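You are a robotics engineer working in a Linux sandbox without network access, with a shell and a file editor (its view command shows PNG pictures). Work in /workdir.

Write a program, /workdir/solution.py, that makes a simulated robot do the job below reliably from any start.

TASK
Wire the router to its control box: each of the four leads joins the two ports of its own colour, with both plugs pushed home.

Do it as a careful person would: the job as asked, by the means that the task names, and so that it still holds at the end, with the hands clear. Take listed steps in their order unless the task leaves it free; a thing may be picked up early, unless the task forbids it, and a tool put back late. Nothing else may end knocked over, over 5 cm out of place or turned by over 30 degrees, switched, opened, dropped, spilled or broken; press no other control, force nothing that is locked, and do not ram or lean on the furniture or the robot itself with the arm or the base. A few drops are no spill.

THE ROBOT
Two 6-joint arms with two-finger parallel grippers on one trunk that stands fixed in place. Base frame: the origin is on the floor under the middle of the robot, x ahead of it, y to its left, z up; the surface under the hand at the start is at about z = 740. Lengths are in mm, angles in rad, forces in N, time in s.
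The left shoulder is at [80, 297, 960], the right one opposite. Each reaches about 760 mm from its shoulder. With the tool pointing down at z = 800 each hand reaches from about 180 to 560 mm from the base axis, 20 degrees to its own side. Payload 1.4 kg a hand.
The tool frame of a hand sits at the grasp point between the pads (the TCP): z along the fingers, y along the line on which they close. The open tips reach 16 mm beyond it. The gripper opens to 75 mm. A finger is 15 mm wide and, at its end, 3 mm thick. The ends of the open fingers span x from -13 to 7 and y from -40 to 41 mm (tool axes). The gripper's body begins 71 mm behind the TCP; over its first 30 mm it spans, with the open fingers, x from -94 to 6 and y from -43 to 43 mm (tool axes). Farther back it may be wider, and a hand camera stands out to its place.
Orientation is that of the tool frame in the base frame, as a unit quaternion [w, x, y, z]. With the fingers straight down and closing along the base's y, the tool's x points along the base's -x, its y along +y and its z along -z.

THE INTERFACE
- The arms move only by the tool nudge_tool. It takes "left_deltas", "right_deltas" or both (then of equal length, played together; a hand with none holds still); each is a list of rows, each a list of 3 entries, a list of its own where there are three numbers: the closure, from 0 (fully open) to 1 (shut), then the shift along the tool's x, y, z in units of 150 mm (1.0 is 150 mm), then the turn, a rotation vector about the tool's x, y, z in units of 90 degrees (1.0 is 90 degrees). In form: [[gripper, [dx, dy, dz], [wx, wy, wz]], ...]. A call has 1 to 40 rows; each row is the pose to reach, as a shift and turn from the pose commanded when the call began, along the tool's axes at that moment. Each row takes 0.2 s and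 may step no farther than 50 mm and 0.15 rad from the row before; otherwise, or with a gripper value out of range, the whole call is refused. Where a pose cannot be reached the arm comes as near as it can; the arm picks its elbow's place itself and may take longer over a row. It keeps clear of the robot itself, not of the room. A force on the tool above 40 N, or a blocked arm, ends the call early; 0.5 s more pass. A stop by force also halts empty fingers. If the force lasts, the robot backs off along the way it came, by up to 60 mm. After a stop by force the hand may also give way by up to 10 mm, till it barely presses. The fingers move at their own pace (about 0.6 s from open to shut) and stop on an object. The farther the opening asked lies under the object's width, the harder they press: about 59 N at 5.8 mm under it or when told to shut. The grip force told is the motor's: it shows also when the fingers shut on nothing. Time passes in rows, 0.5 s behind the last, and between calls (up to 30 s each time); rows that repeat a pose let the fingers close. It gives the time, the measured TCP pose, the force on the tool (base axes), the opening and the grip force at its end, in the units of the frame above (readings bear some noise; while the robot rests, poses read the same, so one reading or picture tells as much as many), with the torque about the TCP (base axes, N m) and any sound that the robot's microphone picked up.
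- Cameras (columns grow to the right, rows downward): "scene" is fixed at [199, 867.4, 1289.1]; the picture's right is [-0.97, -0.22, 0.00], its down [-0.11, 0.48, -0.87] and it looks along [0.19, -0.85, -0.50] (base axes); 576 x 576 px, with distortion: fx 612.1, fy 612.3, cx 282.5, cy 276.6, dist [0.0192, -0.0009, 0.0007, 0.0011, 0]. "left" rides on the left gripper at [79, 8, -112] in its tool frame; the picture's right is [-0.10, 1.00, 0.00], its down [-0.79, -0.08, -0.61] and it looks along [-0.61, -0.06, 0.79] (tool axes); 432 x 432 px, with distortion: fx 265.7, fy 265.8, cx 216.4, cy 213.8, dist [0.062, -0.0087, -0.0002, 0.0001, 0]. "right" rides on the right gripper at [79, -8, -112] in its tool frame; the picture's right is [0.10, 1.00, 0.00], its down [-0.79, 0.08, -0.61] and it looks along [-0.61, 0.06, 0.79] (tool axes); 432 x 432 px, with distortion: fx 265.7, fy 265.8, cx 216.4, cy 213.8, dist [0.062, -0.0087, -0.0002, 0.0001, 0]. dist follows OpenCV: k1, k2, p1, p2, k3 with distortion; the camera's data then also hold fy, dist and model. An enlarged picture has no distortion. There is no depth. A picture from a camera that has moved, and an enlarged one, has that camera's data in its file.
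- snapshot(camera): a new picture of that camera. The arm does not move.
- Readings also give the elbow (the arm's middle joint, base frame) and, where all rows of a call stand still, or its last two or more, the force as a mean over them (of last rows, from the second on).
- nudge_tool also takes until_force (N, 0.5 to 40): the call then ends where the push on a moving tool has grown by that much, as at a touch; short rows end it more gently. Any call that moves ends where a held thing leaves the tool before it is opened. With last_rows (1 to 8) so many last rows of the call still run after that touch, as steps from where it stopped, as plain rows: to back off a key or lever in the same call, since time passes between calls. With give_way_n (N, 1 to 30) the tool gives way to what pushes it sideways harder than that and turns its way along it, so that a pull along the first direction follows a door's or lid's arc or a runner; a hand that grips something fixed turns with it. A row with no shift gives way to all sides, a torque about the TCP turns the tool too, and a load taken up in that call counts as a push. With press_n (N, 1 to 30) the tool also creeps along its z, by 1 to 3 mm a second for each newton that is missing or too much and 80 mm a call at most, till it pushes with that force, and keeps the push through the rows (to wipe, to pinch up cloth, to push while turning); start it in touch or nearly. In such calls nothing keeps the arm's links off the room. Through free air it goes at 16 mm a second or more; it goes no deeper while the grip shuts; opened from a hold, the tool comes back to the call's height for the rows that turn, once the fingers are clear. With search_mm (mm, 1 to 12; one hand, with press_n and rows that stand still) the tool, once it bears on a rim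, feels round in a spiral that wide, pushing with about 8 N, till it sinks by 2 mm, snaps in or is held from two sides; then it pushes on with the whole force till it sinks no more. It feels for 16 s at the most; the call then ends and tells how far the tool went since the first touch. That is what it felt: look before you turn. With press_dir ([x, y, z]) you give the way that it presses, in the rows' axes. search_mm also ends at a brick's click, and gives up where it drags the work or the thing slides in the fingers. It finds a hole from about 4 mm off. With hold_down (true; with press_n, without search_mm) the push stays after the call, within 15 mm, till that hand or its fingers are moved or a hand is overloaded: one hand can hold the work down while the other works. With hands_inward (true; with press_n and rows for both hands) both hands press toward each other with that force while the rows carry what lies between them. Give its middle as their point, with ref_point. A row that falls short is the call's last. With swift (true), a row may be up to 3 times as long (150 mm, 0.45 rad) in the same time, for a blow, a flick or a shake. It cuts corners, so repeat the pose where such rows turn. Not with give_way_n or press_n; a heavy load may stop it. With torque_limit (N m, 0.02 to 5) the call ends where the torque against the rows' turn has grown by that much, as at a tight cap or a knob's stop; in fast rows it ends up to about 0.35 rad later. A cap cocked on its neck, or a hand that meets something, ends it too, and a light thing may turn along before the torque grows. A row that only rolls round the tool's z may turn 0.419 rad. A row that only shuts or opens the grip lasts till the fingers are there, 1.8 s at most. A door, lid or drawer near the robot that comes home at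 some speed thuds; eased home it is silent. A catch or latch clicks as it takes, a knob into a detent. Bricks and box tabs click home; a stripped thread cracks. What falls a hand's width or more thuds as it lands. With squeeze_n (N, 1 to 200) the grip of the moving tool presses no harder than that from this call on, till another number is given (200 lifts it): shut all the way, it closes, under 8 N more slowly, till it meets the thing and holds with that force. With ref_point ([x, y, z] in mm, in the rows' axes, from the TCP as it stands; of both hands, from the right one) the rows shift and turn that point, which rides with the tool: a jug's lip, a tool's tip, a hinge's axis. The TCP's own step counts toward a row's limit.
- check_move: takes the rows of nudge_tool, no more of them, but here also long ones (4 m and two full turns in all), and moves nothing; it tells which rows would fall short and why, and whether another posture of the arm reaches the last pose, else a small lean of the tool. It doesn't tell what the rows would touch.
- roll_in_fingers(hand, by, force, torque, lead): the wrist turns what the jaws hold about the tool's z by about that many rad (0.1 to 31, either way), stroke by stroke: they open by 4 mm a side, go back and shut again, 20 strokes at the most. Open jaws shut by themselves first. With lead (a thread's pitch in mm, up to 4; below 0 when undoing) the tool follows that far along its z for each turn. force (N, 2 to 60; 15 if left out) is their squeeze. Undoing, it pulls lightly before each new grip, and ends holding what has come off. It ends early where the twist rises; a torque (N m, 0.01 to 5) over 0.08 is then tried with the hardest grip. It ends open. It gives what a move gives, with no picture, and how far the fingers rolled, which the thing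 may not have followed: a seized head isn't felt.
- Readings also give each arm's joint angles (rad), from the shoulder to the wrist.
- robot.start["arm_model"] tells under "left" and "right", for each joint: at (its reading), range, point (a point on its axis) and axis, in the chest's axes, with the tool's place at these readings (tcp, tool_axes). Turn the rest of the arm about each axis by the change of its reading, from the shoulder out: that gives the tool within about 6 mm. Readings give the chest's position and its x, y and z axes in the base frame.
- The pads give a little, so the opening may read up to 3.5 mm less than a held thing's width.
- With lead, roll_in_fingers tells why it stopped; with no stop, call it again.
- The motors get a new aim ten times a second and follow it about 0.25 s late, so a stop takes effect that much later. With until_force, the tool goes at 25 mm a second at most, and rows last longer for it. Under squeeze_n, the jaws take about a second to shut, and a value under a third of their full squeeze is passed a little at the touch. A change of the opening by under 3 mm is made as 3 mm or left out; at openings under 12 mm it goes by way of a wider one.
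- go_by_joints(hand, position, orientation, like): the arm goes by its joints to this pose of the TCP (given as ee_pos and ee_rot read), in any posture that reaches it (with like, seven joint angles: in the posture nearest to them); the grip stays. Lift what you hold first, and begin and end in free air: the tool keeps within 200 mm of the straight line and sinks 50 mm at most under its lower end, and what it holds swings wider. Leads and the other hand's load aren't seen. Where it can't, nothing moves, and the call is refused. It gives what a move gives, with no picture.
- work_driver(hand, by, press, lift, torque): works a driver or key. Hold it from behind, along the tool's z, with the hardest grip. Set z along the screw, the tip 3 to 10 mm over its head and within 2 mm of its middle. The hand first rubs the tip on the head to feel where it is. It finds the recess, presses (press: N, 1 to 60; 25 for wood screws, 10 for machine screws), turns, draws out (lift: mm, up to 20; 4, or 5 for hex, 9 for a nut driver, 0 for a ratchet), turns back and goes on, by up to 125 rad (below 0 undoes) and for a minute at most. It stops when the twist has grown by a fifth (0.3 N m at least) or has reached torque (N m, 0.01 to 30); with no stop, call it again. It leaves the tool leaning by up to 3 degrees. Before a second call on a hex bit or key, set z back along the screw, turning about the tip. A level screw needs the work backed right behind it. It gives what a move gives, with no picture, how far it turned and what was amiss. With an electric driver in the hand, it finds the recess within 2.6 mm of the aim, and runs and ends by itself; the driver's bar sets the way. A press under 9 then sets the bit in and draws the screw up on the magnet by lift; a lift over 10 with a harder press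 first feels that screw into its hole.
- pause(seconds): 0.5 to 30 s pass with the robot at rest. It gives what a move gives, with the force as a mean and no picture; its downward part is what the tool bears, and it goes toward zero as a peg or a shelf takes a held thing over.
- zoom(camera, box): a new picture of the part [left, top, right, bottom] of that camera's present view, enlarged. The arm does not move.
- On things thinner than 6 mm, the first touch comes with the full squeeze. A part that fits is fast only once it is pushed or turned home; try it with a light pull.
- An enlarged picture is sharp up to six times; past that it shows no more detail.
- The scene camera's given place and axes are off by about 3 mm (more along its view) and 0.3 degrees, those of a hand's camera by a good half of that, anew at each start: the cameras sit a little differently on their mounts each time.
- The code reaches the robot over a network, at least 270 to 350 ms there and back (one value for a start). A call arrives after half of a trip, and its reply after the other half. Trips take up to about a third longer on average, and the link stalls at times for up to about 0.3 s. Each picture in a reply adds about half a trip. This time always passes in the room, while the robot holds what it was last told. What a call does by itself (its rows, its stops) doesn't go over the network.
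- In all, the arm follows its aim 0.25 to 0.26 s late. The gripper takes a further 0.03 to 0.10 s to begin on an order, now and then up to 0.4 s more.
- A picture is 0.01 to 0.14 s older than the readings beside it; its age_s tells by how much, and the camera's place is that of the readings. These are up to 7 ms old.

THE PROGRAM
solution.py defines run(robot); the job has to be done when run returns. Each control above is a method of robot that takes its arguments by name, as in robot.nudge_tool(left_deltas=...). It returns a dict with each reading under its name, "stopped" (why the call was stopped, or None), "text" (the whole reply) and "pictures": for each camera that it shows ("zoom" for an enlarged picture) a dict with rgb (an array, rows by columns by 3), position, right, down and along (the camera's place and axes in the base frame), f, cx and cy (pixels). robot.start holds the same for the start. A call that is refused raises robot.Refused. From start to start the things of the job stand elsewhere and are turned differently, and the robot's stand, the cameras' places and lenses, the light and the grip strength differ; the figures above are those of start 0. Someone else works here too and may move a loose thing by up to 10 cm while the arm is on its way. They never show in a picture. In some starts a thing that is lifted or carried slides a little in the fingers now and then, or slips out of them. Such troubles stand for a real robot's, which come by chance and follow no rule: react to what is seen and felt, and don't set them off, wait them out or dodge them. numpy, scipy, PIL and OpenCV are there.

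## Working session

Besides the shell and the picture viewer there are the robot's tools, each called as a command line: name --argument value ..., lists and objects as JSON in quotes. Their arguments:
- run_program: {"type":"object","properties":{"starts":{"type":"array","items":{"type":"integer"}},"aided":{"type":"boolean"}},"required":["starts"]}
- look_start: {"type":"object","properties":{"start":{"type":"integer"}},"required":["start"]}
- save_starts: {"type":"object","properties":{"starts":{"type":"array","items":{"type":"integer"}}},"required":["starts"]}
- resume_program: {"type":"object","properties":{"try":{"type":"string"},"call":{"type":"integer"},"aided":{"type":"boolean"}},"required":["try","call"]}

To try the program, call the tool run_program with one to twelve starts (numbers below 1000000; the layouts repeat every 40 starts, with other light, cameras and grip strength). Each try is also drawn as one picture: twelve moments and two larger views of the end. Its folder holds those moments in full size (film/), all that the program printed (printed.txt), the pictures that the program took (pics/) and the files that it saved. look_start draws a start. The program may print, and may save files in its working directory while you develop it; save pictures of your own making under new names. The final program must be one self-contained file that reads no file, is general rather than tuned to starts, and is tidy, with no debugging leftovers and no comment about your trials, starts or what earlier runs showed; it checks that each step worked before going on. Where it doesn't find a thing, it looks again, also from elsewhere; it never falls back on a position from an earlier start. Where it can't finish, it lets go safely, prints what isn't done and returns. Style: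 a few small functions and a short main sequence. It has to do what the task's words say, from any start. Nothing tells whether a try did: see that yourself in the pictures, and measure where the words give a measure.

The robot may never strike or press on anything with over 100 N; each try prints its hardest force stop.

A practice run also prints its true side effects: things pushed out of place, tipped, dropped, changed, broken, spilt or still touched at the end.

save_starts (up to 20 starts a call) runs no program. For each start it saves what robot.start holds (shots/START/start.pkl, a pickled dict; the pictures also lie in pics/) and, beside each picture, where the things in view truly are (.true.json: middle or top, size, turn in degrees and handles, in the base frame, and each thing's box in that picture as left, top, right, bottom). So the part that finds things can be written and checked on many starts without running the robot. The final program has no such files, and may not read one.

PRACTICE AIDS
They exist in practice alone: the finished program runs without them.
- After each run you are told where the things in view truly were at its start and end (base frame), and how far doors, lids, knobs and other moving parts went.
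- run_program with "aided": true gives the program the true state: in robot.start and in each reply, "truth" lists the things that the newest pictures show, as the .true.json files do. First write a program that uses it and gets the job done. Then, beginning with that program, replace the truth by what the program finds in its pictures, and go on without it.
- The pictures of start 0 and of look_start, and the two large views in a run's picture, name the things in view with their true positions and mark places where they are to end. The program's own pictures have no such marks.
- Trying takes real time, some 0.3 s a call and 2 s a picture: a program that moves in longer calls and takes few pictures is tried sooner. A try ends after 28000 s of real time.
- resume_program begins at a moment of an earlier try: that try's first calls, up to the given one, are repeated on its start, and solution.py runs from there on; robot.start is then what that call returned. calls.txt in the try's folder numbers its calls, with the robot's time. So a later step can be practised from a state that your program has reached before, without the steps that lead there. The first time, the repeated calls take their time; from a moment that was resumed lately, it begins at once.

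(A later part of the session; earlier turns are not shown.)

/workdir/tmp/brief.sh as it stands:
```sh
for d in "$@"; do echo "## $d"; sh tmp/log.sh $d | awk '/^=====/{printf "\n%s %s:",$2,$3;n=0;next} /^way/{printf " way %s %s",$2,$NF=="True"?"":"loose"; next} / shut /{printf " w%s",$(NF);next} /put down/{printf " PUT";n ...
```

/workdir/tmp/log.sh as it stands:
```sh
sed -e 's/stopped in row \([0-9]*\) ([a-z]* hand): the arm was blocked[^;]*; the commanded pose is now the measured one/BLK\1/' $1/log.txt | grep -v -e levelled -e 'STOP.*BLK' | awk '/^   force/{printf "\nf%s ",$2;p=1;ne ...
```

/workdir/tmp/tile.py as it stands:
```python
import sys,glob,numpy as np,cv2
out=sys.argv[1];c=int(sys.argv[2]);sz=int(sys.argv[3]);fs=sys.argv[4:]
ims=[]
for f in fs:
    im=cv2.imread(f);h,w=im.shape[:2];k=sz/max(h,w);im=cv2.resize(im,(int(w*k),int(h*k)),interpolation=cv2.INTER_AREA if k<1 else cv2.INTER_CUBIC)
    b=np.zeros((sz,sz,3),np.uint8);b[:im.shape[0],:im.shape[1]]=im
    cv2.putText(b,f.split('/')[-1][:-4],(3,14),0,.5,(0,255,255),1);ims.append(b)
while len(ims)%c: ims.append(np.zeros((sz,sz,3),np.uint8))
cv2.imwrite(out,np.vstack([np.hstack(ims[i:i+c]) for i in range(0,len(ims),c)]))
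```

run_program --starts '[19,22,23,0,2,28,29,30,31,32,34,35]'

```text
start 19: the program ran to its end; ended at 760 s after 452 calls; force stops 0; side effects: none; picture: runs/026_start19/film.png
truly, at the start (base frame, mm): yellow lead middle [285.0, 71.0, 743.0]; yellow plug middle [294.0, 331.0, 748.0], turned -2.0 degrees; yellow plug middle [277.0, -188.0, 748.0], turned 178.0 degrees; red lead middle [348.0, 118.0, 743.0]; red plug middle [342.0, 378.0, 748.0], turned 1.0 degrees; red plug middle [354.0, -142.0, 748.0], turned -179.0 degrees; green lead middle [387.0, 94.0, 743.0]; green plug middle [388.0, 356.0, 748.0], turned 0.0 degrees; green plug middle [388.0, -168.0, 748.0], turned -180.0 degrees; blue lead middle [430.0, 52.0, 743.0]; blue plug middle [432.0, 314.0, 748.0], turned 0.0 degrees; blue plug middle [430.0, -209.0, 748.0], turned 180.0 degrees; short divider middle [430.0, -279.0, 789.0], turned 0.0 degrees; short divider middle [430.0, -325.0, 789.0], turned 0.0 degrees; side slat middle [410.0, -380.0, 763.0], turned 0.0 degrees; side slat middle [410.0, -418.0, 763.0], turned 0.0 degrees
truly, at the end (base frame, mm): yellow lead middle [392.0, 66.0, 776.0]; yellow plug middle [473.0, 273.0, 785.0], turned -89.0 degrees; yellow plug middle [473.0, -139.0, 785.0], turned -90.0 degrees; red lead middle [347.0, 113.0, 760.0]; red plug middle [473.0, 227.0, 785.0], turned -90.0 degrees; red plug middle [473.0, -1.0, 785.0], turned -90.0 degrees; green lead middle [355.0, 55.0, 759.0]; green plug middle [475.0, 181.0, 785.0], turned -90.0 degrees; green plug middle [475.0, -93.0, 785.0], turned -84.0 degrees; blue lead middle [379.0, 135.0, 758.0]; blue plug middle [474.0, 319.0, 785.0], turned -90.0 degrees; blue plug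 middle [474.0, -47.0, 785.0], turned -90.0 degrees; side slat middle [410.0, -456.0, 763.0], turned 0.0 degrees; side slat middle [410.0, -418.0, 763.0], turned 0.0 degrees; side slat middle [410.0, -380.0, 763.0], turned 0.0 degrees; short divider middle [430.0, -325.0, 789.0], turned 0.0 degrees
All eight plugs are home.

start 22: the program ran to its end; ended at 1198 s after 671 calls; force stops 1, the hardest at 40 N; side effects: none; picture: runs/026_start22/film.png
truly, at the start (base frame, mm): yellow lead middle [344.0, 141.0, 743.0]; yellow plug middle [346.0, 400.0, 748.0], turned 0.0 degrees; yellow plug middle [343.0, -119.0, 748.0], turned 180.0 degrees; red lead middle [395.0, 160.0, 743.0]; red plug middle [395.0, 420.0, 748.0], turned 0.0 degrees; red plug middle [395.0, -100.0, 748.0], turned -180.0 degrees; green lead middle [413.0, 76.0, 743.0]; green plug middle [450.0, 335.0, 748.0], turned -8.0 degrees; green plug middle [379.0, -184.0, 748.0], turned 173.0 degrees; blue lead middle [487.0, 191.0, 743.0]; blue plug middle [479.0, 452.0, 748.0], turned 2.0 degrees; blue plug middle [498.0, -70.0, 748.0], turned -178.0 degrees; short divider middle [480.0, -229.0, 789.0], turned 0.0 degrees; short divider middle [480.0, -275.0, 789.0], turned 0.0 degrees; side slat middle [460.0, -330.0, 763.0], turned 0.0 degrees
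truly, at the end (base frame, mm): yellow lead middle [441.0, 117.0, 775.0]; yellow plug middle [523.0, 323.0, 785.0], turned -90.0 degrees; yellow plug middle [523.0, -89.0, 785.0], turned -91.0 degrees; red lead middle [401.0, 166.0, 762.0]; red plug middle [523.0, 277.0, 785.0], turned -135.0 degrees; red plug middle [523.0, 49.0, 785.0], turned -90.0 degrees; green lead middle [409.0, 101.0, 758.0]; green plug middle [525.0, 231.0, 785.0], turned -90.0 degrees; green plug middle [525.0, -43.0, 785.0], turned -90.0 degrees; blue lead middle [432.0, 193.0, 764.0]; blue plug middle [524.0, 369.0, 785.0], turned 91.0 degrees; blue plug middle [524.0, 3.0, 785.0], turned -91.0 degrees; handle bar middle [362.0, -590.0, 749.0], turned -90.0 degrees; side slat middle [460.0, -406.0, 763.0], turned 0.0 degrees; side slat middle [460.0, -368.0, 763.0], turned 0.0 degrees; side slat middle [460.0, -330.0, 763.0], turned 0.0 degrees
All eight plugs are home.

start 23: the program ran to its end; ended at 823 s after 474 calls; force stops 0; side effects: none; picture: runs/026_start23/film.png
truly, at the start (base frame, mm): yellow lead middle [304.0, 2.0, 744.0]; yellow plug middle [297.0, 260.0, 749.0], turned 8.0 degrees; yellow plug middle [307.0, -257.0, 748.0], turned -179.0 degrees; red lead middle [325.0, 91.0, 744.0]; red plug middle [305.0, 349.0, 748.0], turned 5.0 degrees; red plug middle [341.0, -167.0, 748.0], turned -176.0 degrees; green lead middle [404.0, -2.0, 743.0]; green plug middle [394.0, 260.0, 748.0], turned 2.0 degrees; green plug middle [416.0, -264.0, 748.0], turned -178.0 degrees; blue lead middle [452.0, 0.0, 743.0]; blue plug middle [449.0, 262.0, 748.0], turned 1.0 degrees; blue plug middle [457.0, -261.0, 748.0], turned -179.0 degrees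; short divider middle [430.0, -329.0, 789.0], turned 0.0 degrees; short divider middle [430.0, -375.0, 789.0], turned 0.0 degrees; side slat middle [410.0, -430.0, 763.0], turned 0.0 degrees
truly, at the end (base frame, mm): yellow lead middle [394.0, 15.0, 773.0]; yellow plug middle [473.0, 223.0, 785.0], turned -89.0 degrees; yellow plug middle [473.0, -189.0, 785.0], turned -90.0 degrees; red lead middle [348.0, 66.0, 759.0]; red plug middle [473.0, 177.0, 785.0], turned -90.0 degrees; red plug middle [472.0, -50.0, 785.0], turned -92.0 degrees; green lead middle [355.0, -6.0, 758.0]; green plug middle [475.0, 131.0, 785.0], turned -90.0 degrees; green plug middle [475.0, -143.0, 785.0], turned -90.0 degrees; blue lead middle [379.0, 82.0, 757.0]; blue plug middle [474.0, 269.0, 785.0], turned -90.0 degrees; blue plug middle [474.0, -97.0, 785.0], turned -90.0 degrees; side slat middle [410.0, -468.0, 763.0], turned 0.0 degrees; side slat middle [410.0, -506.0, 763.0], turned 0.0 degrees; side slat middle [410.0, -430.0, 763.0], turned 0.0 degrees; short divider middle [430.0, -375.0, 789.0], turned 0.0 degrees
All eight plugs are home.

start 0: the program ran to its end; ended at 687 s after 426 calls; force stops 0; side effects: none; picture: runs/026_start0/film.png
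truly, at the start (base frame, mm): yellow lead middle [353.0, 66.0, 744.0]; yellow plug middle [346.0, 326.0, 748.0], turned 3.0 degrees; yellow plug middle [347.0, -193.0, 748.0], turned 178.0 degrees; red lead middle [365.0, 166.0, 744.0]; red plug middle [347.0, 423.0, 748.0], turned 2.0 degrees; red plug middle [372.0, -92.0, 748.0], turned 178.0 degrees; green lead middle [412.0, 136.0, 743.0]; green plug middle [412.0, 398.0, 748.0], turned 0.0 degrees; green plug middle [414.0, -126.0, 748.0], turned -180.0 degrees; blue lead middle [488.0, 168.0, 743.0]; blue plug middle [494.0, 429.0, 748.0], turned -1.0 degrees; blue plug middle [484.0, -93.0, 748.0], turned 179.0 degrees; side slat middle [460.0, -406.0, 763.0], turned 0.0 degrees; side slat middle [460.0, -368.0, 763.0], turned 0.0 degrees; side slat middle [460.0, -330.0, 763.0], turned 0.0 degrees; short divider middle [480.0, -275.0, 789.0], turned 0.0 degrees
truly, at the end (base frame, mm): yellow lead middle [444.0, 115.0, 776.0]; yellow plug middle [523.0, 323.0, 785.0], turned -89.0 degrees; yellow plug middle [523.0, -89.0, 786.0], turned -90.0 degrees; red lead middle [397.0, 163.0, 759.0]; red plug middle [523.0, 277.0, 785.0], turned -90.0 degrees; red plug middle [523.0, 49.0, 785.0], turned -91.0 degrees; green lead middle [404.0, 94.0, 759.0]; green plug middle [525.0, 231.0, 785.0], turned -90.0 degrees; green plug middle [525.0, -43.0, 785.0], turned -90.0 degrees; blue lead middle [429.0, 185.0, 758.0]; blue plug middle [524.0, 369.0, 785.0], turned -90.0 degrees; blue plug middle [524.0, 3.0, 785.0], turned -90.0 degrees; handle bar middle [362.0, -590.0, 749.0], turned -90.0 degrees; side slat middle [460.0, -406.0, 763.0], turned 0.0 degrees; side slat middle [460.0, -368.0, 763.0],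 turned 0.0 degrees; side slat middle [460.0, -330.0, 763.0], turned 0.0 degrees
All eight plugs are home.

start 2: the program ran to its end; ended at 762 s after 443 calls; force stops 0; side effects: none; picture: runs/026_start2/film.png
truly, at the start (base frame, mm): yellow lead middle [287.0, 131.0, 743.0]; yellow plug middle [282.0, 391.0, 748.0], turned 0.0 degrees; yellow plug middle [318.0, -125.0, 748.0], turned -165.0 degrees; red lead middle [305.0, 29.0, 743.0]; red plug middle [326.0, 288.0, 748.0], turned -5.0 degrees; red plug middle [283.0, -230.0, 748.0], turned 175.0 degrees; green lead middle [361.0, 98.0, 743.0]; green plug middle [358.0, 360.0, 748.0], turned 1.0 degrees; green plug middle [366.0, -163.0, 748.0], turned -179.0 degrees; blue lead middle [444.0, 68.0, 743.0]; blue plug middle [462.0, 329.0, 748.0], turned -4.0 degrees; blue plug middle [429.0, -193.0, 748.0], turned 176.0 degrees; short divider middle [430.0, -279.0, 789.0], turned 0.0 degrees; short divider middle [430.0, -325.0, 789.0], turned 0.0 degrees; side slat middle [410.0, -380.0, 763.0], turned 0.0 degrees; side slat middle [410.0, -418.0, 763.0], turned 0.0 degrees
truly, at the end (base frame, mm): yellow lead middle [393.0, 64.0, 773.0]; yellow plug middle [473.0, 272.0, 785.0], turned -88.0 degrees; yellow plug middle [473.0, -139.0, 785.0], turned -90.0 degrees; red lead middle [347.0, 112.0, 760.0]; red plug middle [473.0, 227.0, 785.0], turned -90.0 degrees; red plug middle [473.0, -1.0, 785.0], turned -90.0 degrees; green lead middle [354.0, 44.0, 758.0]; green plug middle [475.0, 181.0, 785.0], turned -90.0 degrees; green plug middle [475.0, -93.0, 785.0], turned -90.0 degrees; blue lead middle [379.0, 135.0, 758.0]; blue plug middle [474.0, 319.0, 785.0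], turned -90.0 degrees; blue plug middle [475.0, -47.0, 785.0], turned -90.0 degrees; side slat middle [410.0, -456.0, 763.0], turned 0.0 degrees; side slat middle [410.0, -418.0, 763.0], turned 0.0 degrees; side slat middle [410.0, -380.0, 763.0], turned 0.0 degrees; short divider middle [430.0, -325.0, 789.0], turned 0.0 degrees
All eight plugs are home.

start 28: the program ran to its end; ended at 772 s after 439 calls; force stops 0; side effects: none; picture: runs/026_start28/film.png
truly, at the start (base frame, mm): yellow lead middle [333.0, 20.0, 743.0]; yellow plug middle [329.0, 279.0, 748.0], turned 1.0 degrees; yellow plug middle [337.0, -240.0, 748.0], turned -179.0 degrees; red lead middle [393.0, 45.0, 743.0]; red plug middle [399.0, 305.0, 748.0], turned -1.0 degrees; red plug middle [387.0, -215.0, 748.0], turned 179.0 degrees; green lead middle [442.0, 36.0, 743.0]; green plug middle [440.0, 298.0, 748.0], turned 0.0 degrees; green plug middle [444.0, -226.0, 748.0], turned -180.0 degrees; blue lead middle [495.0, 25.0, 743.0]; blue plug middle [502.0, 286.0, 748.0], turned -1.0 degrees; blue plug middle [490.0, -237.0, 748.0], turned 179.0 degrees; short divider middle [480.0, -379.0, 789.0], turned 0.0 degrees; short divider middle [480.0, -425.0, 789.0], turned 0.0 degrees; side slat middle [460.0, -480.0, 763.0], turned 0.0 degrees
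truly, at the end (base frame, mm): yellow lead middle [444.0, -35.0, 777.0]; yellow plug middle [523.0, 173.0, 785.0], turned -90.0 degrees; yellow plug middle [523.0, -239.0, 785.0], turned -90.0 degrees; red lead middle [398.0, 17.0, 760.0]; red plug middle [523.0, 127.0, 785.0], turned -90.0 degrees; red plug middle [523.0, -101.0, 785.0], turned -90.0 degrees; green lead middle [408.0, -42.0, 760.0]; green plug middle [525.0, 81.0, 785.0], turned -90.0 degrees; green plug middle [525.0, -193.0, 785.0], turned 74.0 degrees; blue lead middle [429.0, 35.0, 758.0]; blue plug middle [524.0, 219.0, 785.0], turned -90.0 degrees; blue plug middle [524.0, -147.0, 785.0], turned -90.0 degrees; short divider middle [480.0, -425.0, 789.0], turned 0.0 degrees; side slat middle [460.0, -480.0, 763.0], turned 0.0 degrees; side slat middle [460.0, -518.0, 763.0], turned 0.0 degrees; short divider middle [480.0, -379.0, 789.0], turned 0.0 degrees
All eight plugs are home.

start 29: the program ran to its end; ended at 817 s after 472 calls; force stops 0; side effects: none; picture: runs/026_start29/film.png
truly, at the start (base frame, mm): yellow lead middle [286.0, 102.0, 743.0]; yellow plug middle [278.0, 361.0, 748.0], turned 2.0 degrees; yellow plug middle [294.0, -158.0, 748.0], turned -178.0 degrees; red lead middle [342.0, 61.0, 743.0]; red plug middle [339.0, 321.0, 748.0], turned 1.0 degrees; red plug middle [347.0, -199.0, 748.0], turned -179.0 degrees; green lead middle [380.0, 115.0, 743.0]; green plug middle [375.0, 377.0, 748.0], turned 1.0 degrees; green plug middle [387.0, -147.0, 748.0], turned -179.0 degrees; blue lead middle [432.0, 72.0, 743.0]; blue plug middle [429.0, 333.0, 748.0], turned 1.0 degrees; blue plug middle [437.0, -190.0, 748.0], turned -179.0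 degrees; short divider middle [430.0, -279.0, 789.0], turned 0.0 degrees; short divider middle [430.0, -325.0, 789.0], turned 0.0 degrees; side slat middle [410.0, -380.0, 763.0], turned 0.0 degrees; side slat middle [410.0, -418.0, 763.0], turned 0.0 degrees
truly, at the end (base frame, mm): yellow lead middle [392.0, 65.0, 776.0]; yellow plug middle [473.0, 273.0, 785.0], turned -89.0 degrees; yellow plug middle [473.0, -139.0, 785.0], turned -90.0 degrees; red lead middle [347.0, 115.0, 760.0]; red plug middle [473.0, 227.0, 785.0], turned -90.0 degrees; red plug middle [473.0, -1.0, 785.0], turned -90.0 degrees; green lead middle [353.0, 52.0, 759.0]; green plug middle [475.0, 181.0, 785.0], turned -90.0 degrees; green plug middle [475.0, -93.0, 785.0], turned -81.0 degrees; blue lead middle [378.0, 133.0, 758.0]; blue plug middle [474.0, 318.0, 785.0], turned -88.0 degrees; blue plug middle [474.0, -47.0, 785.0], turned -90.0 degrees; side slat middle [410.0, -456.0, 763.0], turned 0.0 degrees; side slat middle [410.0, -418.0, 763.0], turned 0.0 degrees; side slat middle [410.0, -380.0, 763.0], turned 0.0 degrees; short divider middle [430.0, -325.0, 789.0], turned 0.0 degrees
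All eight plugs are home.

start 30: the program ran to its end; ended at 729 s after 436 calls; force stops 0; side effects: none; picture: runs/026_start30/film.png
truly, at the start (base frame, mm): yellow lead middle [344.0, 75.0, 743.0]; yellow plug middle [322.0, 334.0, 748.0], turned 5.0 degrees; yellow plug middle [363.0, -185.0, 748.0], turned -177.0 degrees; red lead middle [354.0, 223.0, 743.0]; red plug middle [329.0, 482.0, 748.0], turned 6.0 degrees; red plug middle [380.0, -35.0, 748.0], turned -174.0 degrees; green lead middle [429.0, 178.0, 743.0]; green plug middle [428.0, 440.0, 748.0], turned 0.0 degrees; green plug middle [432.0, -84.0, 748.0], turned -180.0 degrees; blue lead middle [489.0, 184.0, 743.0]; blue plug middle [482.0, 445.0, 748.0], turned 2.0 degrees; blue plug middle [498.0, -78.0, 748.0], turned -178.0 degrees; short divider middle [480.0, -179.0, 789.0], turned 0.0 degrees; short divider middle [480.0, -225.0, 789.0], turned 0.0 degrees; side slat middle [460.0, -280.0, 763.0], turned 0.0 degrees; side slat middle [460.0, -318.0, 763.0], turned 0.0 degrees
truly, at the end (base frame, mm): yellow lead middle [442.0, 166.0, 775.0]; yellow plug middle [523.0, 373.0, 785.0], turned -89.0 degrees; yellow plug middle [523.0, -39.0, 785.0], turned -91.0 degrees; red lead middle [397.0, 215.0, 760.0]; red plug middle [523.0, 327.0, 785.0], turned -90.0 degrees; red plug middle [523.0, 99.0, 785.0], turned -90.0 degrees; green lead middle [405.0, 144.0, 759.0]; green plug middle [525.0, 281.0, 785.0], turned -90.0 degrees; green plug middle [525.0, 7.0, 785.0], turned -90.0 degrees; blue lead middle [429.0, 235.0, 758.0]; blue plug middle [524.0, 419.0, 785.0], turned -90.0 degrees; blue plug middle [524.0, 53.0, 785.0], turned -90.0 degrees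; handle bar middle [362.0, -540.0, 749.0], turned -90.0 degrees; side slat middle [460.0, -356.0, 763.0], turned 0.0 degrees; side slat middle [460.0, -318.0, 763.0], turned 0.0 degrees; caddy floor middle [515.0, -540.0, 749.0], turned -90.0 degrees
All eight plugs are home.

start 31: the program ran to its end; ended at 709 s after 441 calls; force stops 0; side effects: none; picture: runs/026_start31/film.png
truly, at the start (base frame, mm): yellow lead middle [284.0, -14.0, 743.0]; yellow plug middle [287.0, 245.0, 748.0], turned -1.0 degrees; yellow plug middle [281.0, -274.0, 748.0], turned 179.0 degrees; red lead middle [325.0, -14.0, 743.0]; red plug middle [333.0, 245.0, 748.0], turned -2.0 degrees; red plug middle [318.0, -274.0, 748.0], turned 178.0 degrees; green lead middle [388.0, -5.0, 743.0]; green plug middle [377.0, 256.0, 748.0], turned 3.0 degrees; green plug middle [400.0, -267.0, 748.0], turned -177.0 degrees; blue lead middle [438.0, -1.0, 743.0]; blue plug middle [440.0, 260.0, 748.0], turned 0.0 degrees; blue plug middle [439.0, -263.0, 748.0], turned 180.0 degrees; short divider middle [430.0, -379.0, 789.0], turned 0.0 degrees; short divider middle [430.0, -425.0, 789.0], turned 0.0 degrees; side slat middle [410.0, -480.0, 763.0], turned 0.0 degrees; end panel middle [600.0, -450.0, 885.0], turned 180.0 degrees
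truly, at the end (base frame, mm): yellow lead middle [392.0, -36.0, 775.0]; yellow plug middle [473.0, 172.0, 785.0], turned -88.0 degrees; yellow plug middle [473.0, -239.0, 785.0], turned -91.0 degrees; red lead middle [347.0, 15.0, 760.0]; red plug middle [473.0, 127.0, 785.0], turned -90.0 degrees; red plug middle [473.0, -101.0, 785.0], turned -90.0 degrees; green lead middle [354.0, -54.0, 759.0]; green plug middle [475.0, 81.0, 785.0], turned -90.0 degrees; green plug middle [475.0, -193.0, 785.0], turned -90.0 degrees; blue lead middle [379.0, 34.0, 758.0]; blue plug middle [474.0, 219.0, 785.0], turned -90.0 degrees; blue plug middle [474.0, -147.0, 785.0], turned -90.0 degrees; short divider middle [430.0, -425.0, 789.0], turned 0.0 degrees; side slat middle [410.0, -480.0, 763.0], turned 0.0 degrees; side slat middle [410.0, -518.0, 763.0], turned 0.0 degrees; short divider middle [430.0, -379.0, 789.0], turned 0.0 degrees
All eight plugs are home.

start 32: the program ran to its end; ended at 790 s after 469 calls; force stops 0; side effects: none; picture: runs/026_start32/film.png
truly, at the start (base frame, mm): yellow lead middle [280.0, -77.0, 743.0]; yellow plug middle [275.0, 183.0, 748.0], turned 1.0 degrees; yellow plug middle [285.0, -336.0, 748.0], turned -179.0 degrees; red lead middle [318.0, 26.0, 743.0]; red plug middle [337.0, 285.0, 748.0], turned -4.0 degrees; red plug middle [300.0, -233.0, 748.0], turned 176.0 degrees; green lead middle [388.0, 22.0, 743.0]; green plug middle [393.0, 284.0, 748.0], turned -1.0 degrees; green plug middle [385.0, -240.0, 748.0], turned 179.0 degrees; blue lead middle [457.0, -3.0, 743.0]; blue plug middle [462.0, 258.0, 748.0], turned -1.0 degrees; blue plug middle [455.0, -265.0, 748.0], turned 179.0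 degrees; short divider middle [430.0, -329.0, 789.0], turned 0.0 degrees; short divider middle [430.0, -375.0, 789.0], turned 0.0 degrees
truly, at the end (base frame, mm): yellow lead middle [393.0, 15.0, 776.0]; yellow plug middle [473.0, 223.0, 785.0], turned -90.0 degrees; yellow plug middle [473.0, -189.0, 785.0], turned -90.0 degrees; red lead middle [347.0, 63.0, 760.0]; red plug middle [473.0, 177.0, 785.0], turned -90.0 degrees; red plug middle [473.0, -51.0, 785.0], turned -90.0 degrees; green lead middle [354.0, -4.0, 759.0]; green plug middle [475.0, 131.0, 785.0], turned -90.0 degrees; green plug middle [475.0, -143.0, 785.0], turned -90.0 degrees; blue lead middle [379.0, 83.0, 759.0]; blue plug middle [474.0, 269.0, 785.0], turned -90.0 degrees; blue plug middle [474.0, -97.0, 785.0], turned -90.0 degrees; side slat middle [410.0, -468.0, 763.0], turned 0.0 degrees; side slat middle [410.0, -506.0, 763.0], turned 0.0 degrees; side slat middle [410.0, -430.0, 763.0], turned 0.0 degrees; short divider middle [430.0, -375.0, 789.0], turned 0.0 degrees
All eight plugs are home.

start 34: the program ran to its end; ended at 934 s after 548 calls; force stops 0; side effects: none; picture: runs/026_start34/film.png
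truly, at the start (base frame, mm): yellow lead middle [364.0, 16.0, 744.0]; yellow plug middle [332.0, 270.0, 748.0], turned -3.0 degrees; yellow plug middle [380.0, -237.0, 748.0], turned 168.0 degrees; red lead middle [371.0, -2.0, 743.0]; red plug middle [396.0, 256.0, 748.0], turned 4.0 degrees; red plug middle [331.0, -259.0, 748.0], turned 173.0 degrees; green lead middle [436.0, 45.0, 743.0]; green plug middle [440.0, 307.0, 748.0], turned -1.0 degrees; green plug middle [433.0, -217.0, 748.0], turned 179.0 degrees; blue lead middle [499.0, 80.0, 743.0]; blue plug middle [484.0, 341.0, 748.0], turned 4.0 degrees; blue plug middle [518.0, -181.0, 748.0], turned -176.0 degrees; short divider middle [480.0, -279.0, 789.0], turned 0.0 degrees; short divider middle [480.0, -325.0, 789.0], turned 0.0 degrees; side slat middle [460.0, -380.0, 763.0], turned 0.0 degrees
truly, at the end (base frame, mm): yellow lead middle [442.0, 65.0, 775.0]; yellow plug middle [523.0, 273.0, 785.0], turned -89.0 degrees; yellow plug middle [523.0, -139.0, 785.0], turned -91.0 degrees; red lead middle [397.0, 111.0, 761.0]; red plug middle [523.0, 227.0, 785.0], turned -90.0 degrees; red plug middle [523.0, -1.0, 785.0], turned -90.0 degrees; green lead middle [404.0, 45.0, 759.0]; green plug middle [525.0, 181.0, 785.0], turned -90.0 degrees; green plug middle [525.0, -93.0, 785.0], turned -90.0 degrees; blue lead middle [451.0, 131.0, 768.0]; blue plug middle [524.0, 319.0, 785.0], turned -89.0 degrees; blue plug middle [524.0, -47.0, 785.0], turned -90.0 degrees; side slat middle [460.0, -456.0, 763.0], turned 0.0 degrees; side slat middle [460.0, -418.0, 763.0], turned 0.0 degrees; side slat middle [460.0, -380.0, 763.0], turned 0.0 degrees; handle bar middle [362.0, -640.0, 749.0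], turned -90.0 degrees
All eight plugs are home.

start 35: the program ran to its end; ended at 909 s after 546 calls; force stops 0; side effects: none; picture: runs/026_start35/film.png
truly, at the start (base frame, mm): yellow lead middle [308.0, 109.0, 743.0]; yellow plug middle [304.0, 369.0, 748.0], turned 1.0 degrees; yellow plug middle [313.0, -151.0, 748.0], turned -179.0 degrees; red lead middle [344.0, 121.0, 743.0]; red plug middle [342.0, 381.0, 748.0], turned 0.0 degrees; red plug middle [346.0, -138.0, 748.0], turned -180.0 degrees; green lead middle [403.0, 114.0, 743.0]; green plug middle [416.0, 375.0, 748.0], turned -3.0 degrees; green plug middle [391.0, -148.0, 748.0], turned 177.0 degrees; blue lead middle [451.0, 138.0, 743.0]; blue plug middle [464.0, 399.0, 748.0], turned -2.0 degrees; blue plug middle [441.0, -124.0, 748.0], turned 178.0 degrees; side slat middle [410.0, -418.0, 763.0], turned 0.0 degrees; side slat middle [410.0, -456.0, 763.0], turned 0.0 degrees; side slat middle [410.0, -380.0, 763.0], turned 0.0 degrees; short divider middle [430.0, -325.0, 789.0], turned 0.0 degrees
truly, at the end (base frame, mm): yellow lead middle [393.0, 65.0, 777.0]; yellow plug middle [473.0, 273.0, 785.0], turned -89.0 degrees; yellow plug middle [473.0, -139.0, 785.0], turned -90.0 degrees; red lead middle [347.0, 118.0, 760.0]; red plug middle [473.0, 227.0, 785.0], turned -90.0 degrees; red plug middle [473.0, -1.0, 785.0], turned -91.0 degrees; green lead middle [355.0, 57.0, 760.0]; green plug middle [475.0, 181.0, 785.0], turned -90.0 degrees; green plug middle [475.0, -93.0, 785.0], turned -74.0 degrees; blue lead middle [379.0, 135.0, 758.0]; blue plug middle [474.0, 319.0, 785.0], turned -90.0 degrees; blue plug middle [474.0, -47.0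, 785.0], turned -90.0 degrees; side slat middle [410.0, -456.0, 763.0], turned 0.0 degrees; side slat middle [410.0, -418.0, 763.0], turned 0.0 degrees; side slat middle [410.0, -380.0, 763.0], turned 0.0 degrees; short divider middle [430.0, -325.0, 789.0], turned 0.0 degrees
All eight plugs are home.
```

```bash
cd /workdir; for d in runs/026_*; do sh tmp/brief.sh $d | grep -v -E '^(blue|green|red|yellow) (left|right): way [0-9.]+  w[0-9.]+ f19s?$' | grep -v -e '^$' -e 'All eight'; done; grep -c BACK runs/026_*/log.txt; grep -h 'STOP \[.[a-z]' runs/026_*/log.txt | cut -c1-200
```

```text
## runs/026_start0
blue left: way 8.0  w17.2 f19 f25s
## runs/026_start19
yellow right: way 46.0 loose w14.9 PUT STOP !the plug needs a better place for a firm grasp!
## runs/026_start2
blue left: way 32.0 loose w17.3 PUT !the plug needs a better place for a firm grasp!
## runs/026_start22
green left: way 1.0  w15.3 STOP !the way to the port was cut short!
green left: way 34.0 loose w16.7 PUT !the plug needs a better place for a firm grasp!
blue left: way 44.0  w17.0 PUT !the plug is not clearly seen in the fingers!
blue left: way 1.0  w17.0 PUT !the plug is not clearly seen in the fingers!
blue left: way 16.0  w17.0 f19 f25s
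yellow left: way 54.0 loose w15.3 PUT !the plug needs a better place for a firm grasp!
## runs/026_start23
blue left: way 18.0 loose w17.1 STOP !the plug needs a better place for a firm grasp!
blue left: way 36.0 loose w17.6 PUT !the plug needs a better place for a firm grasp!
## runs/026_start28
blue left: way 18.0 loose w17.3 PUT !the plug needs a better place for a firm grasp!
## runs/026_start29
yellow right: f19 f25
## runs/026_start30
## runs/026_start31
## runs/026_start32
blue left: way 38.0 loose w18.2 PUT !the plug needs a better place for a firm grasp!
## runs/026_start34
green left: way 17.0 loose w15.5 PUT !the plug needs a better place for a firm grasp!
green left: way 1.0  w14.8 f19s !the box may have stopped the fingers short!
green left: f19 f25 !the box may have stopped the fingers short!
green left: f19 f25
blue left: f19 f25
## runs/026_start35
blue left: way 22.0 loose w17.3 PUT !the plug needs a better place for a firm grasp!
red left: way 1.0  !the fingers do not get down beside the plug!
red left: way 23.0  !the fingers do not get down beside the plug!
red left: way 26.0 loose w0.0 wplug
red left: way 41.0 loose w15.2 PUT !the plug needs a better place for a firm grasp!
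runs/026_start0/log.txt:0
runs/026_start19/log.txt:0
runs/026_start2/log.txt:0
runs/026_start22/log.txt:0
runs/026_start23/log.txt:1
runs/026_start28/log.txt:0
runs/026_start29/log.txt:0
runs/026_start30/log.txt:0
runs/026_start31/log.txt:0
runs/026_start32/log.txt:0
runs/026_start34/log.txt:2
runs/026_start35/log.txt:0
649s r STOP ["right hand out of reach, approached as far as the arm can: row 3 (row 3: the arm would meet the robot's body; short by 12.0 mm and 0.0 rad)"] F [ 1. -1. -3.] w 27.9  
```

```bash
cd /workdir && sh tmp/log.sh runs/026_start22 | awk '/===== green left/{c++} c>=1' | grep -v -e ' down ' -e SYNC | head -110 | cut -c1-150
```

```text
===== green left 7
[42] blue 0.45 -0.3; panel blue 0.97 (541.6 299.9 785.0 | -0.0 -0.1 -0.1)
[43] plug green 0.85 (456.3 350.4 745.4 | -0.3 -0.7 82.8)
costs {'left': 1, 'right': 'x'}
[44] plug green 1.0 (450.7 347.0 739.4 | -0.5 0.9 83.2)
way 1.0 (0.0 0.0 0.3 | 0.0 0.0 0.0) 31 True
[45] plug green 1.0 (452.4 351.7 742.1 | -0.6 1.2 83.4)
[46] plug green 1.0 (452.1 352.7 742.5 | -0.7 1.6 83.2)
233s l shut  F [-1. -0.  6.] w 15.3  
[47] held 0.56 (-0.5 -0.1 -1.3 | 0.1 -0.3 -0.3)
240s l STOP [] F [-1. -0.  2.] w 2.0 stopped in row 13 (left hand): the force on the tool passed its limit at 40 N (the readings are from after the st
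green plug, left box: the way to the port was cut short
===== green left 7
[48] panel blue 0.97 (542.4 304.5 785.0 | 0.0 -0.2 0.8)
[49] plug green 0.17 (524.5 346.1 743.7 | 0.1 0.5 72.1)
[50] panel blue 0.66 (543.1 303.5 785.0 | 0.0 -0.3 0.3)
[51] plug green 0.82 (533.4 340.1 745.0 | 0.8 -1.0 58.9)
costs {'left': 34, 'right': 'x'}
[52] plug green 1.0 (534.2 334.1 745.3 | -1.2 0.6 57.3)
way 34.0 (0.0 2.2 4.1 | -22.0 0.0 0.0) 30 False
[53] plug green 0.98 (531.7 338.5 748.2 | -1.8 1.3 57.2)
[54] plug green 0.99 (531.0 339.6 748.1 | -1.9 1.4 57.1)
282s l shut  F [-3. -1.  6.] w 16.7  
green plug, left box: the plug needs a better place for a firm grasp
===== green left 10
[55] panel blue 1.0 (541.7 301.2 785.0 | 0.0 -0.1 0.2)
[56] plug green 0.95 (489.5 352.4 748.4 | -6.5 1.5 66.2)
costs {'left': 1, 'right': 'x'}
[57] plug green 0.87 (487.6 350.6 743.1 | -10.7 1.4 66.0)
way 17.0 (0.0 3.8 0.3 | 0.0 0.0 0.0) 24 True
[58] plug green 0.96 (487.7 353.3 749.8 | -13.1 3.0 66.0)
[59] plug green 0.99 (487.6 350.9 750.2 | -13.5 3.6 65.3)
330s l shut  F [-2.  1.  3.] w 15.0  
[60] held 0.66 (0.5 0.2 -1.9 | 0.4 -1.2 -0.2)
[61] [62] held 0.71 (1.8 0.3 -2.2 | 0.6 -2.4 0.4)
[63] 346s l tip (-23.4 -6.3 -3.6 | 0.1 0.5 -0.4) 0.42 F [ 0. -0.  4.] w 15.0  
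[64] 348s l tip (-13.7 0.3 -0.5 | -0.1 -1.2 0.5) 0.42 F [ 0. -1.  3.] w 15.0  
[65] 351s l tip (-8.0 -1.4 0.2 | -0.3 -2.6 -0.2) 0.46 F [ 0. -1.  3.] w 15.0  
[66] 354s l tip (-3.0 -0.4 0.6 | -0.2 -1.2 0.0) 0.47 F [-6. -0.  1.] w 15.0  
[67] 356s l tip (-2.5 -0.3 -0.4 | -0.0 -0.5 -0.3) 0.45 F [-8.  0.  0.] w 15.0  
[68] 359s l tip (2.2 -0.5 0.5 | -0.2 -0.4 0.1) 0.47 F [-6.  0.  1.] w 15.0  
[69] 361s l tip (3.3 0.2 -0.5 | -0.1 -0.1 -0.1) 0.46 F [-8.  0.  2.] w 15.0  
f10 [70] 364s l tip (10.2 0.3 -0.3 | -0.1 -0.3 -0.1) 0.47 F [-17.  -0.   0.] w 15.0  
f19 [71] 369s l tip (15.7 0.2 -0.3 | -0.1 -0.3 -0.1) 0.50 F [-0. -1. -0.] w 15.0 BLK8 snap
===== green right 7
[72] blue 0.44 -0.2; panel red 0.97 (540.2 -44.9 785.0 | 0.0 0.7 -3.5)
[73] plug green 1.0 (365.4 -197.3 747.7 | -1.2 -0.3 -103.3)
costs {'left': 56, 'right': 31}
[74] plug green 1.0 (370.0 -186.4 743.8 | -0.9 0.8 -103.4)
way 31.0 (-2.1 8.0 0.3 | 0.0 0.0 30.0) 42 True
[75] plug green 1.0 (372.5 -185.4 744.0 | -0.7 0.7 -103.7)
[76] plug green 0.98 (372.2 -183.7 744.1 | -1.1 0.3 -103.8)
410s r shut  F [-4. -2.  2.] w 15.0  
[77] held 0.71 (3.2 0.5 -1.1 | 0.6 0.0 0.2)
[78] [79] held 0.72 (3.5 0.5 -1.3 | 0.5 -0.0 -0.0)
[80] 426s r tip (-26.1 0.1 -7.8 | -0.7 0.8 0.3) 0.35 F [-1. -0.  3.] w 15.0  
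[81] 429s r tip (-12.1 -0.5 2.1 | 0.6 -0.7 0.1) 0.40 F [-7. -4.  1.] w 15.0  
[82] 431s r tip (-6.4 0.7 0.9 | 0.8 -0.9 0.2) 0.43 F [-8. -3.  1.] w 15.0  
[83] 434s r tip (0.7 3.8 2.2 | 1.0 -1.5 0.2) 0.49 F [-8. -5.  2.] w 15.0  
[84] 436s r tip (2.4 -0.4 -0.2 | 0.4 -0.7 0.3) 0.47 F [-9. -5.  0.] w 15.0  
f8 [85] [86] held 0.73 (3.9 0.6 -1.3 | 0.6 -0.6 0.1)
439s r tip (6.4 0.3 0.0 | 0.7 -1.4 0.0) 0.50 F [-17.  -6.  -1.] w 15.0  
f10 [87] 443s r tip (10.2 0.3 -0.0 | 0.4 -0.9 0.0) 0.51 F [-19.  -6.   1.] w 15.0  
f19 [88] 446s r tip (15.7 0.3 -0.1 | 0.2 -0.8 0.1) 0.53 F [-29.  -4.   1.] w 15.0  snap
===== red left 7
[89] green 0.42 -0.3; panel blue 0.98 (541.7 299.4 785.0 | -0.0 -0.2 -0.1)
[90] plug red 0.99 (416.0 437.3 746.0 | 0.0 -0.1 89.2)
costs {'left': 1, 'right': 'x'}
[91] plug red 1.0 (413.4 438.7 740.0 | -0.7 0.2 90.2)
way 1.0 (0.0 0.0 0.3 | 0.0 0.0 0.0) 31 True
[92] plug red 1.0 (413.4 440.8 743.2 | -0.8 1.1 90.0)
[93] plug red 1.0 (413.3 441.5 743.6 | -0.7 1.3 90.0)
490s l shut  F [-2. -1.  3.] w 15.0  
[94] held 0.76 (0.0 0.4 0.1 | -0.0 0.5 0.5)
[95] [96] held 0.75 (-0.3 0.5 0.3 | 0.0 0.6 0.8)
[97] 507s l tip (-26.3 -3.6 -3.6 | -0.2 1.1 -2.4) 0.39 F [0. 1. 3.] w 15.0  
[98] 509s l tip (-12.0 -1.4 -1.0 | 0.3 -1.7 2.2) 0.47 F [0. 1. 4.] w 15.0  
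[99] 512s l tip (-5.8 -2.2 0.5 | 0.0 -1.2 0.3) 0.53 F [-6. -1.  1.] w 15.0  
[100] 514s l tip (-3.1 -0.6 1.0 | -0.2 -0.5 -0.3) 0.55 F [-9. -1.  1.] w 15.0  
[101] 517s l tip (-2.6 -0.3 0.6 | 0.0 -0.3 -0.5) 0.55 F [-8. -1.  2.] w 15.0  
[102] 519s l tip (-1.5 -0.0 -0.8 | -0.3 -0.2 0.0) 0.55 F [-7. -0.  1.] w 15.0  
[103] 522s l tip (-0.2 0.2 0.6 | -0.2 0.1 -0.0) 0.57 F [-7. -0.  0.] w 15.0  
[104] 524s l tip (1.4 0.3 -0.1 | -0.3 0.4 -0.1) 0.56 F [-8. -0.  2.] w 15.0  
f8 [105] 528s l tip (5.0 0.3 -0.1 | -0.2 0.0 -0.3) 0.59 F [-17.  -1.   2.] w 15.0  
f10 [106] 531s l tip (5.8 0.3 -0.1 | -0.2 0.5 -0.2) 0.59 F [-20.   0.   2.] w 15.0  
f19 [107] 534s l tip (10.7 0.3 -0.2 | -0.4 0.7 0.2) 0.62 F [-1. -1.  1.] w 15.0 BLK7 snap
===== red right 7
[108] green 0.50 -0.0; blue 0.49 -0.3; panel red 0.95 (540.2 -45.1 785.0 | -0.0 0.6 -3.5)
[109] plug red 1.0 (401.5 -131.0 747.7 | -4.3 -0.8 -90.6)
costs {'left': 11, 'right': 24}
[110] plug red 1.0 (399.2 -126.5 755.6 | -7.6 -3.0 -86.7)
way 1.0 (0.0 0.0 0.3 | 0.0 0.0 0.0) 31 True
[111] plug red 0.99 (402.4 -121.7 756.5 | -8.3 -3.5 -86.3)
[112] plug red 1.0 (402.9 -120.8 756.1 | -8.4 -3.6 -86.4)
585s l shut  F [ 2. -2.  3.] w 15.0  
[113] held 0.78 (-0.2 0.2 1.0 | 0.2 1.3 -0.7)
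[114] [115] held 0.74 (-0.3 0.1 0.9 | 0.0 1.6 -0.9)
[116] 601s l tip (-17.2 -7.8 -7.0 | 0.7 -0.3 2.4) 0.22 F [-8.  4.  0.] w 15.0  
[117] 604s l tip (-13.4 3.2 0.2 | 0.3 1.2 -1.6) 0.35 F [-7.  4.  0.] w 15.0  
[118] 606s l tip (-7.6 -1.1 0.7 | -0.7 1.0 -0.6) 0.35 F [-5.  2.  2.] w 15.0  
[119] 609s l tip (-6.2 -0.1 -1.0 | -0.4 0.9 -0.3) 0.35 F [-9.  4.  0.] w 15.0  
[120] 611s l tip (-4.0 1.0 -0.3 | -0.1 0.6 0.0) 0.36 F [-9.  5.  2.] w 15.0  
[121] 614s l tip (-1.2 1.4 0.4 | 0.3 0.1 0.1) 0.37 F [-8.  4.  1.] w 15.0  
[122] [123] held 0.77 (-0.1 0.2 0.9 | 0.1 1.3 -0.4)
616s l tip (0.4 0.9 -0.4 | 0.3 -0.2 0.8) 0.37 F [-8.  5.  1.] w 15.0  
[124] 620s l tip (1.0 1.0 -0.5 | 0.4 -0.3 0.5) 0.37 F [-8.  3.  2.] w 15.0  
[125] 622s l tip (1.5 0.0 -0.1 | 0.4 -0.3 0.3) 0.38 F [-10.   5.   0.] w 15.0  
f8 [126] 625s l tip (4.8 0.1 0.1 | 0.6 -0.4 0.2) 0.41 F [-16.   5.   2.] w 15.0  
f10 [127] [128] held 0.77 (0.1 0.3 0.9 | 0.1 1.0 -0.3)
628s l tip (5.7 0.1 0.1 | 0.9 -0.0 0.4) 0.40 F [-20.   5.   1.] w 15.0  
```

```bash
cd /workdir && grep -B6 -A3 BACK runs/026_start{23,34}/log.txt | grep -e '^\S*-\[' -e BACK | cut -c1-120; sh tmp/log.sh runs/026_start22 | awk '/===== blue left/{c++} c>=2' | grep -v -e ' down ' -e SYNC | head -36 | cut -c1-150; python3 tmp/tile.py tmp/t.png 4 400 runs/026_start22/d{042,044,046,047,048,050,055,057}.jpg
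```

```text
runs/026_start23/log.txt-[52] plug green 0.78 (393.1 270.4 748.0 | -2.2 2.8 92.9)
runs/026_start23/log.txt-[53] plug green 0.79 (393.5 271.4 748.6 | -2.3 2.7 92.7)
runs/026_start23/log.txt:318s l shut BACK 40 F [-2. -1.  4.] w 14.9  
runs/026_start23/log.txt-[54] held 0.74 (-0.3 0.6 0.5 | 0.7 -0.4 -0.5)
runs/026_start23/log.txt-[55] [56] held 0.67 (-0.8 0.6 0.7 | 1.1 -0.5 0.0)
runs/026_start23/log.txt-[57] 337s l tip (-17.8 -9.9 -2.1 | -0.1 -0.1 -0.4) 0.45 F [-7.  3.  2.] w 14.8  
runs/026_start34/log.txt-[43] plug green 0.76 (445.2 324.7 751.7 | -3.0 -3.5 87.9)
runs/026_start34/log.txt-[44] plug green 0.78 (444.3 323.2 751.9 | -3.2 -3.1 87.7)
runs/026_start34/log.txt:234s l shut BACK 40 F [1. 2. 6.] w 15.5  
runs/026_start34/log.txt-[111] plug red 0.73 (424.5 268.7 754.2 | -3.0 -3.1 81.9)
runs/026_start34/log.txt-[112] plug red 0.69 (422.9 267.6 754.3 | -3.2 -2.8 81.9)
runs/026_start34/log.txt:556s l shut BACK 40 F [1. 0. 3.] w 15.0  
runs/026_start34/log.txt-[113] held 0.69 (0.0 0.2 1.2 | -0.4 0.6 0.3)
runs/026_start34/log.txt-[114] [115] held 0.61 (-1.0 0.2 1.5 | -0.3 1.6 0.5)
runs/026_start34/log.txt-[116] 575s l tip (-13.1 -1.3 1.2 | 0.0 0.4 -0.6) 0.48 F [-7. -0.  2.] w 15.0  
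===== blue left 7
[171] yellow 0.60 -0.3; red 0.66 -0.5; green 0.42 -0.1; panel blue 0.92 (541.4 298.9 785.0 | -0.0 -0.0 -0.2)
[172] plug blue 1.0 (509.3 351.3 746.4 | -3.0 0.2 37.5)
costs {'left': 44, 'right': 'x'}
[173] plug blue 1.0 (511.3 349.3 747.1 | -4.7 0.2 37.6)
way 44.0 (-3.3 -9.7 0.3 | 0.0 0.0 -37.5) 46 True
[174] plug blue 0.99 (510.3 352.6 749.4 | -5.7 -0.1 37.8)
[175] plug blue 1.0 (509.8 353.6 749.0 | -5.8 -0.1 37.7)
874s l shut  F [0. 1. 2.] w 17.0  
[176] held 0.24 (-6.2 0.4 1.7 | -0.3 -1.4 -0.0)
blue plug, left box: the plug is not clearly seen in the fingers
===== blue left 7
[177] red 0.53 -0.6; green 0.42 -0.1; panel blue 0.95 (541.5 299.5 785.0 | -0.0 -0.1 -0.1)
[178] plug blue 0.51 (473.2 380.9 744.6 | -6.5 -0.8 28.5)
costs {'left': 1, 'right': 'x'}
[179] plug blue 0.42 (453.3 369.9 767.7 | -2.2 2.2 25.9)
way 1.0 (0.0 0.0 0.3 | 0.0 0.0 0.0) 33 True
[180] plug blue 0.43 (459.8 375.2 759.7 | -9.2 9.2 25.4)
[181] plug blue 0.5 (463.3 378.7 753.6 | -12.7 13.7 25.1)
925s l shut  F [-3. -0.  2.] w 17.0  
[182] held 0.27 (3.2 0.4 -0.1 | -0.0 -1.1 0.7)
blue plug, left box: the plug is not clearly seen in the fingers
===== blue left 10
[183] red 0.53 -0.4; green 0.42 -0.2; panel blue 0.95 (541.6 298.3 785.0 | 0.0 -0.1 -0.3)
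[184] plug blue 0.9 (497.9 377.6 745.9 | -13.3 3.3 26.0)
costs {'left': 16, 'right': 'x'}
[185] plug blue 0.74 (503.1 379.2 746.7 | -8.8 -2.1 27.8)
way 16.0 (-0.5 -4.1 0.3 | 0.0 0.0 -15.0) 38 True
[186] plug blue 0.99 (497.0 380.1 751.6 | -17.4 3.5 25.1)
[187] plug blue 0.99 (497.0 377.7 751.6 | -18.3 3.8 24.6)
976s l shut  F [-1.  0.  4.] w 17.0  
[188] held 0.56 (-1.9 0.3 0.6 | 0.1 -0.9 -0.3)
[189] [190] held 0.65 (-2.1 0.3 -3.4 | 0.2 7.8 -0.3)
[191] 991s l tip (-17.8 -3.0 -3.2 | -0.3 0.8 0.5) 0.36 F [-6. -0.  2.] w 17.0  
[192] 993s l tip (-9.8 -1.5 -1.3 | 0.1 0.1 -0.0) 0.41 F [-6. -0.  2.] w 17.0  
[193] 996s l tip (-3.1 -0.3 2.2 | 0.4 -0.7 -0.2) 0.45 F [-5. -0.  2.] w 17.0  
```

View /workdir/tmp/t.png

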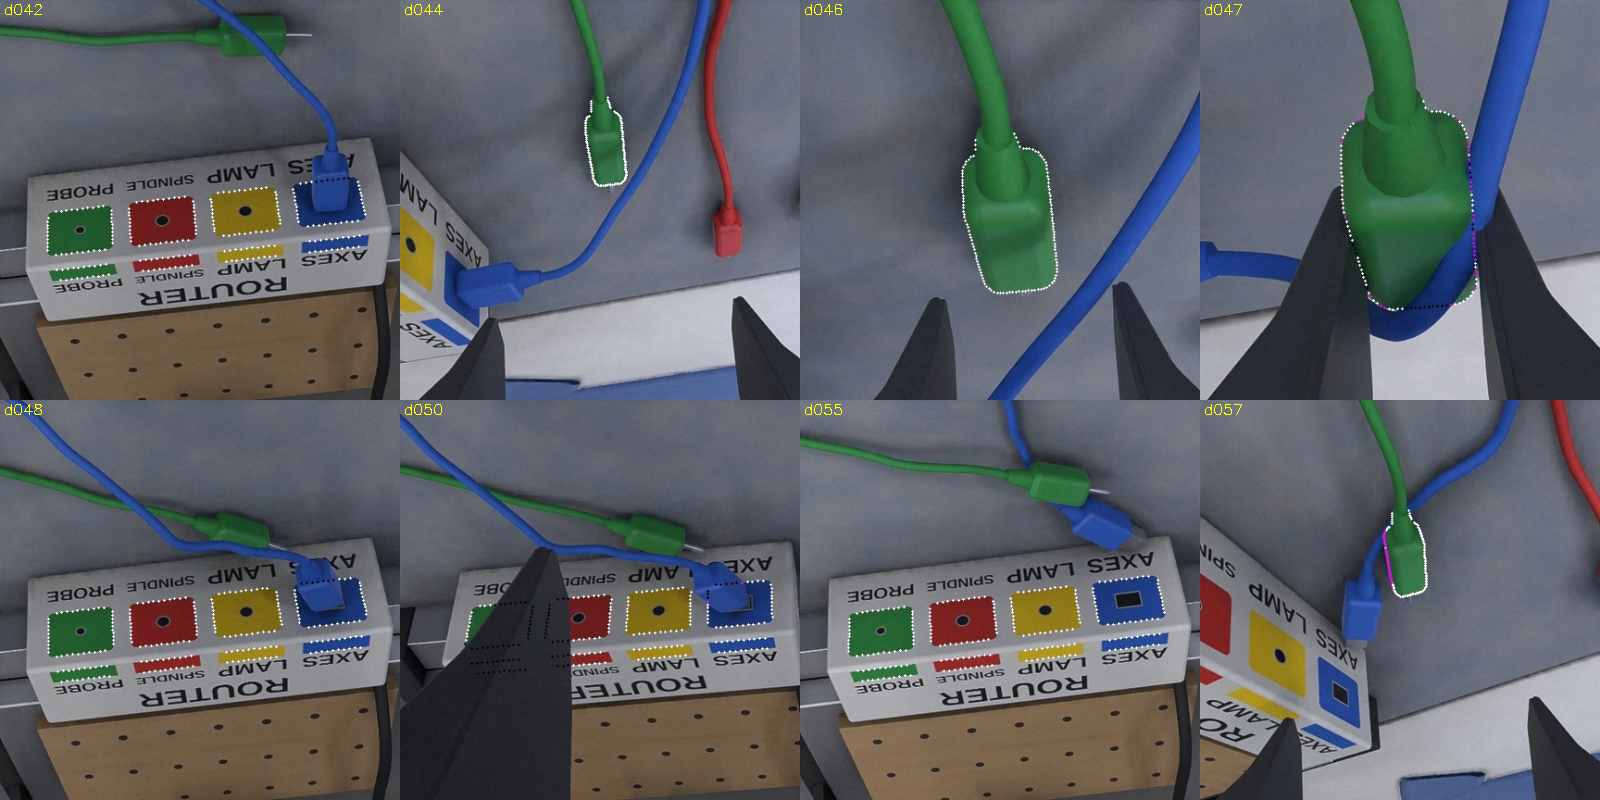

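```bash
cd /workdir && python3 tmp/tile.py tmp/t.png 4 400 runs/026_start22/d{005,172,175,176,179,182,187,190}.jpg;  sh tmp/log.sh runs/026_start22 | awk '/===== blue left/{c++} c>=4' | grep -v -e ' down ' -e SYNC | sed -n 14,26p | cut -c1-150
```

```text
[193] 996s l tip (-3.1 -0.3 2.2 | 0.4 -0.7 -0.2) 0.45 F [-5. -0.  2.] w 17.0  
[194] 998s l tip (-3.3 -0.5 -0.8 | 0.0 -0.2 0.4) 0.42 F [-6. -0.  2.] w 17.0  
[195] 1000s l tip (0.9 0.8 1.8 | 0.5 -0.9 0.1) 0.46 F [-6.  0.  2.] w 17.0  
[196] 1003s l tip (2.7 -0.3 -0.1 | 0.4 -0.5 0.3) 0.45 F [-7. -1.  2.] w 17.0  
f10 [197] 1006s l tip (7.8 -0.0 -0.0 | 0.4 -0.5 0.2) 0.47 F [-15.  -1.  -2.] w 17.0  
f19 [198] 1010s l tip (9.8 -0.0 -0.1 | 0.7 0.0 0.3) 0.49 F [-1. -0.  2.] w 17.0 BLK7 
f25 [199] 1015s l tip (13.6 -0.0 0.0 | 0.8 -0.5 0.3) 0.50 F [ 1.  0. -2.] w 17.0 BLK14 snap
[200] red 0.50 -0.5; green 0.42 -0.0; blue 0.46 0.1; panel blue 0.92 (541.5 299.2 785.0 | -0.0 -0.1 -0.2)
[201] yellow 0.53 -0.3; red 0.44 0.1; green 0.62 0.0; blue 0.55 -0.3; panel red 0.9 (539.9 -44.6 785.0 | 0.0 0.6 -3.4)
===== yellow left 7
[202] red 0.52 -0.4; green 0.43 -0.1; blue 0.49 -0.0; panel blue 0.92 (541.5 299.7 785.0 | 0.0 -0.1 -0.1)
[203] plug yellow 1.0 (509.8 309.5 747.9 | 0.5 0.7 29.7)
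costs {'left': 54, 'right': 'x'}
```

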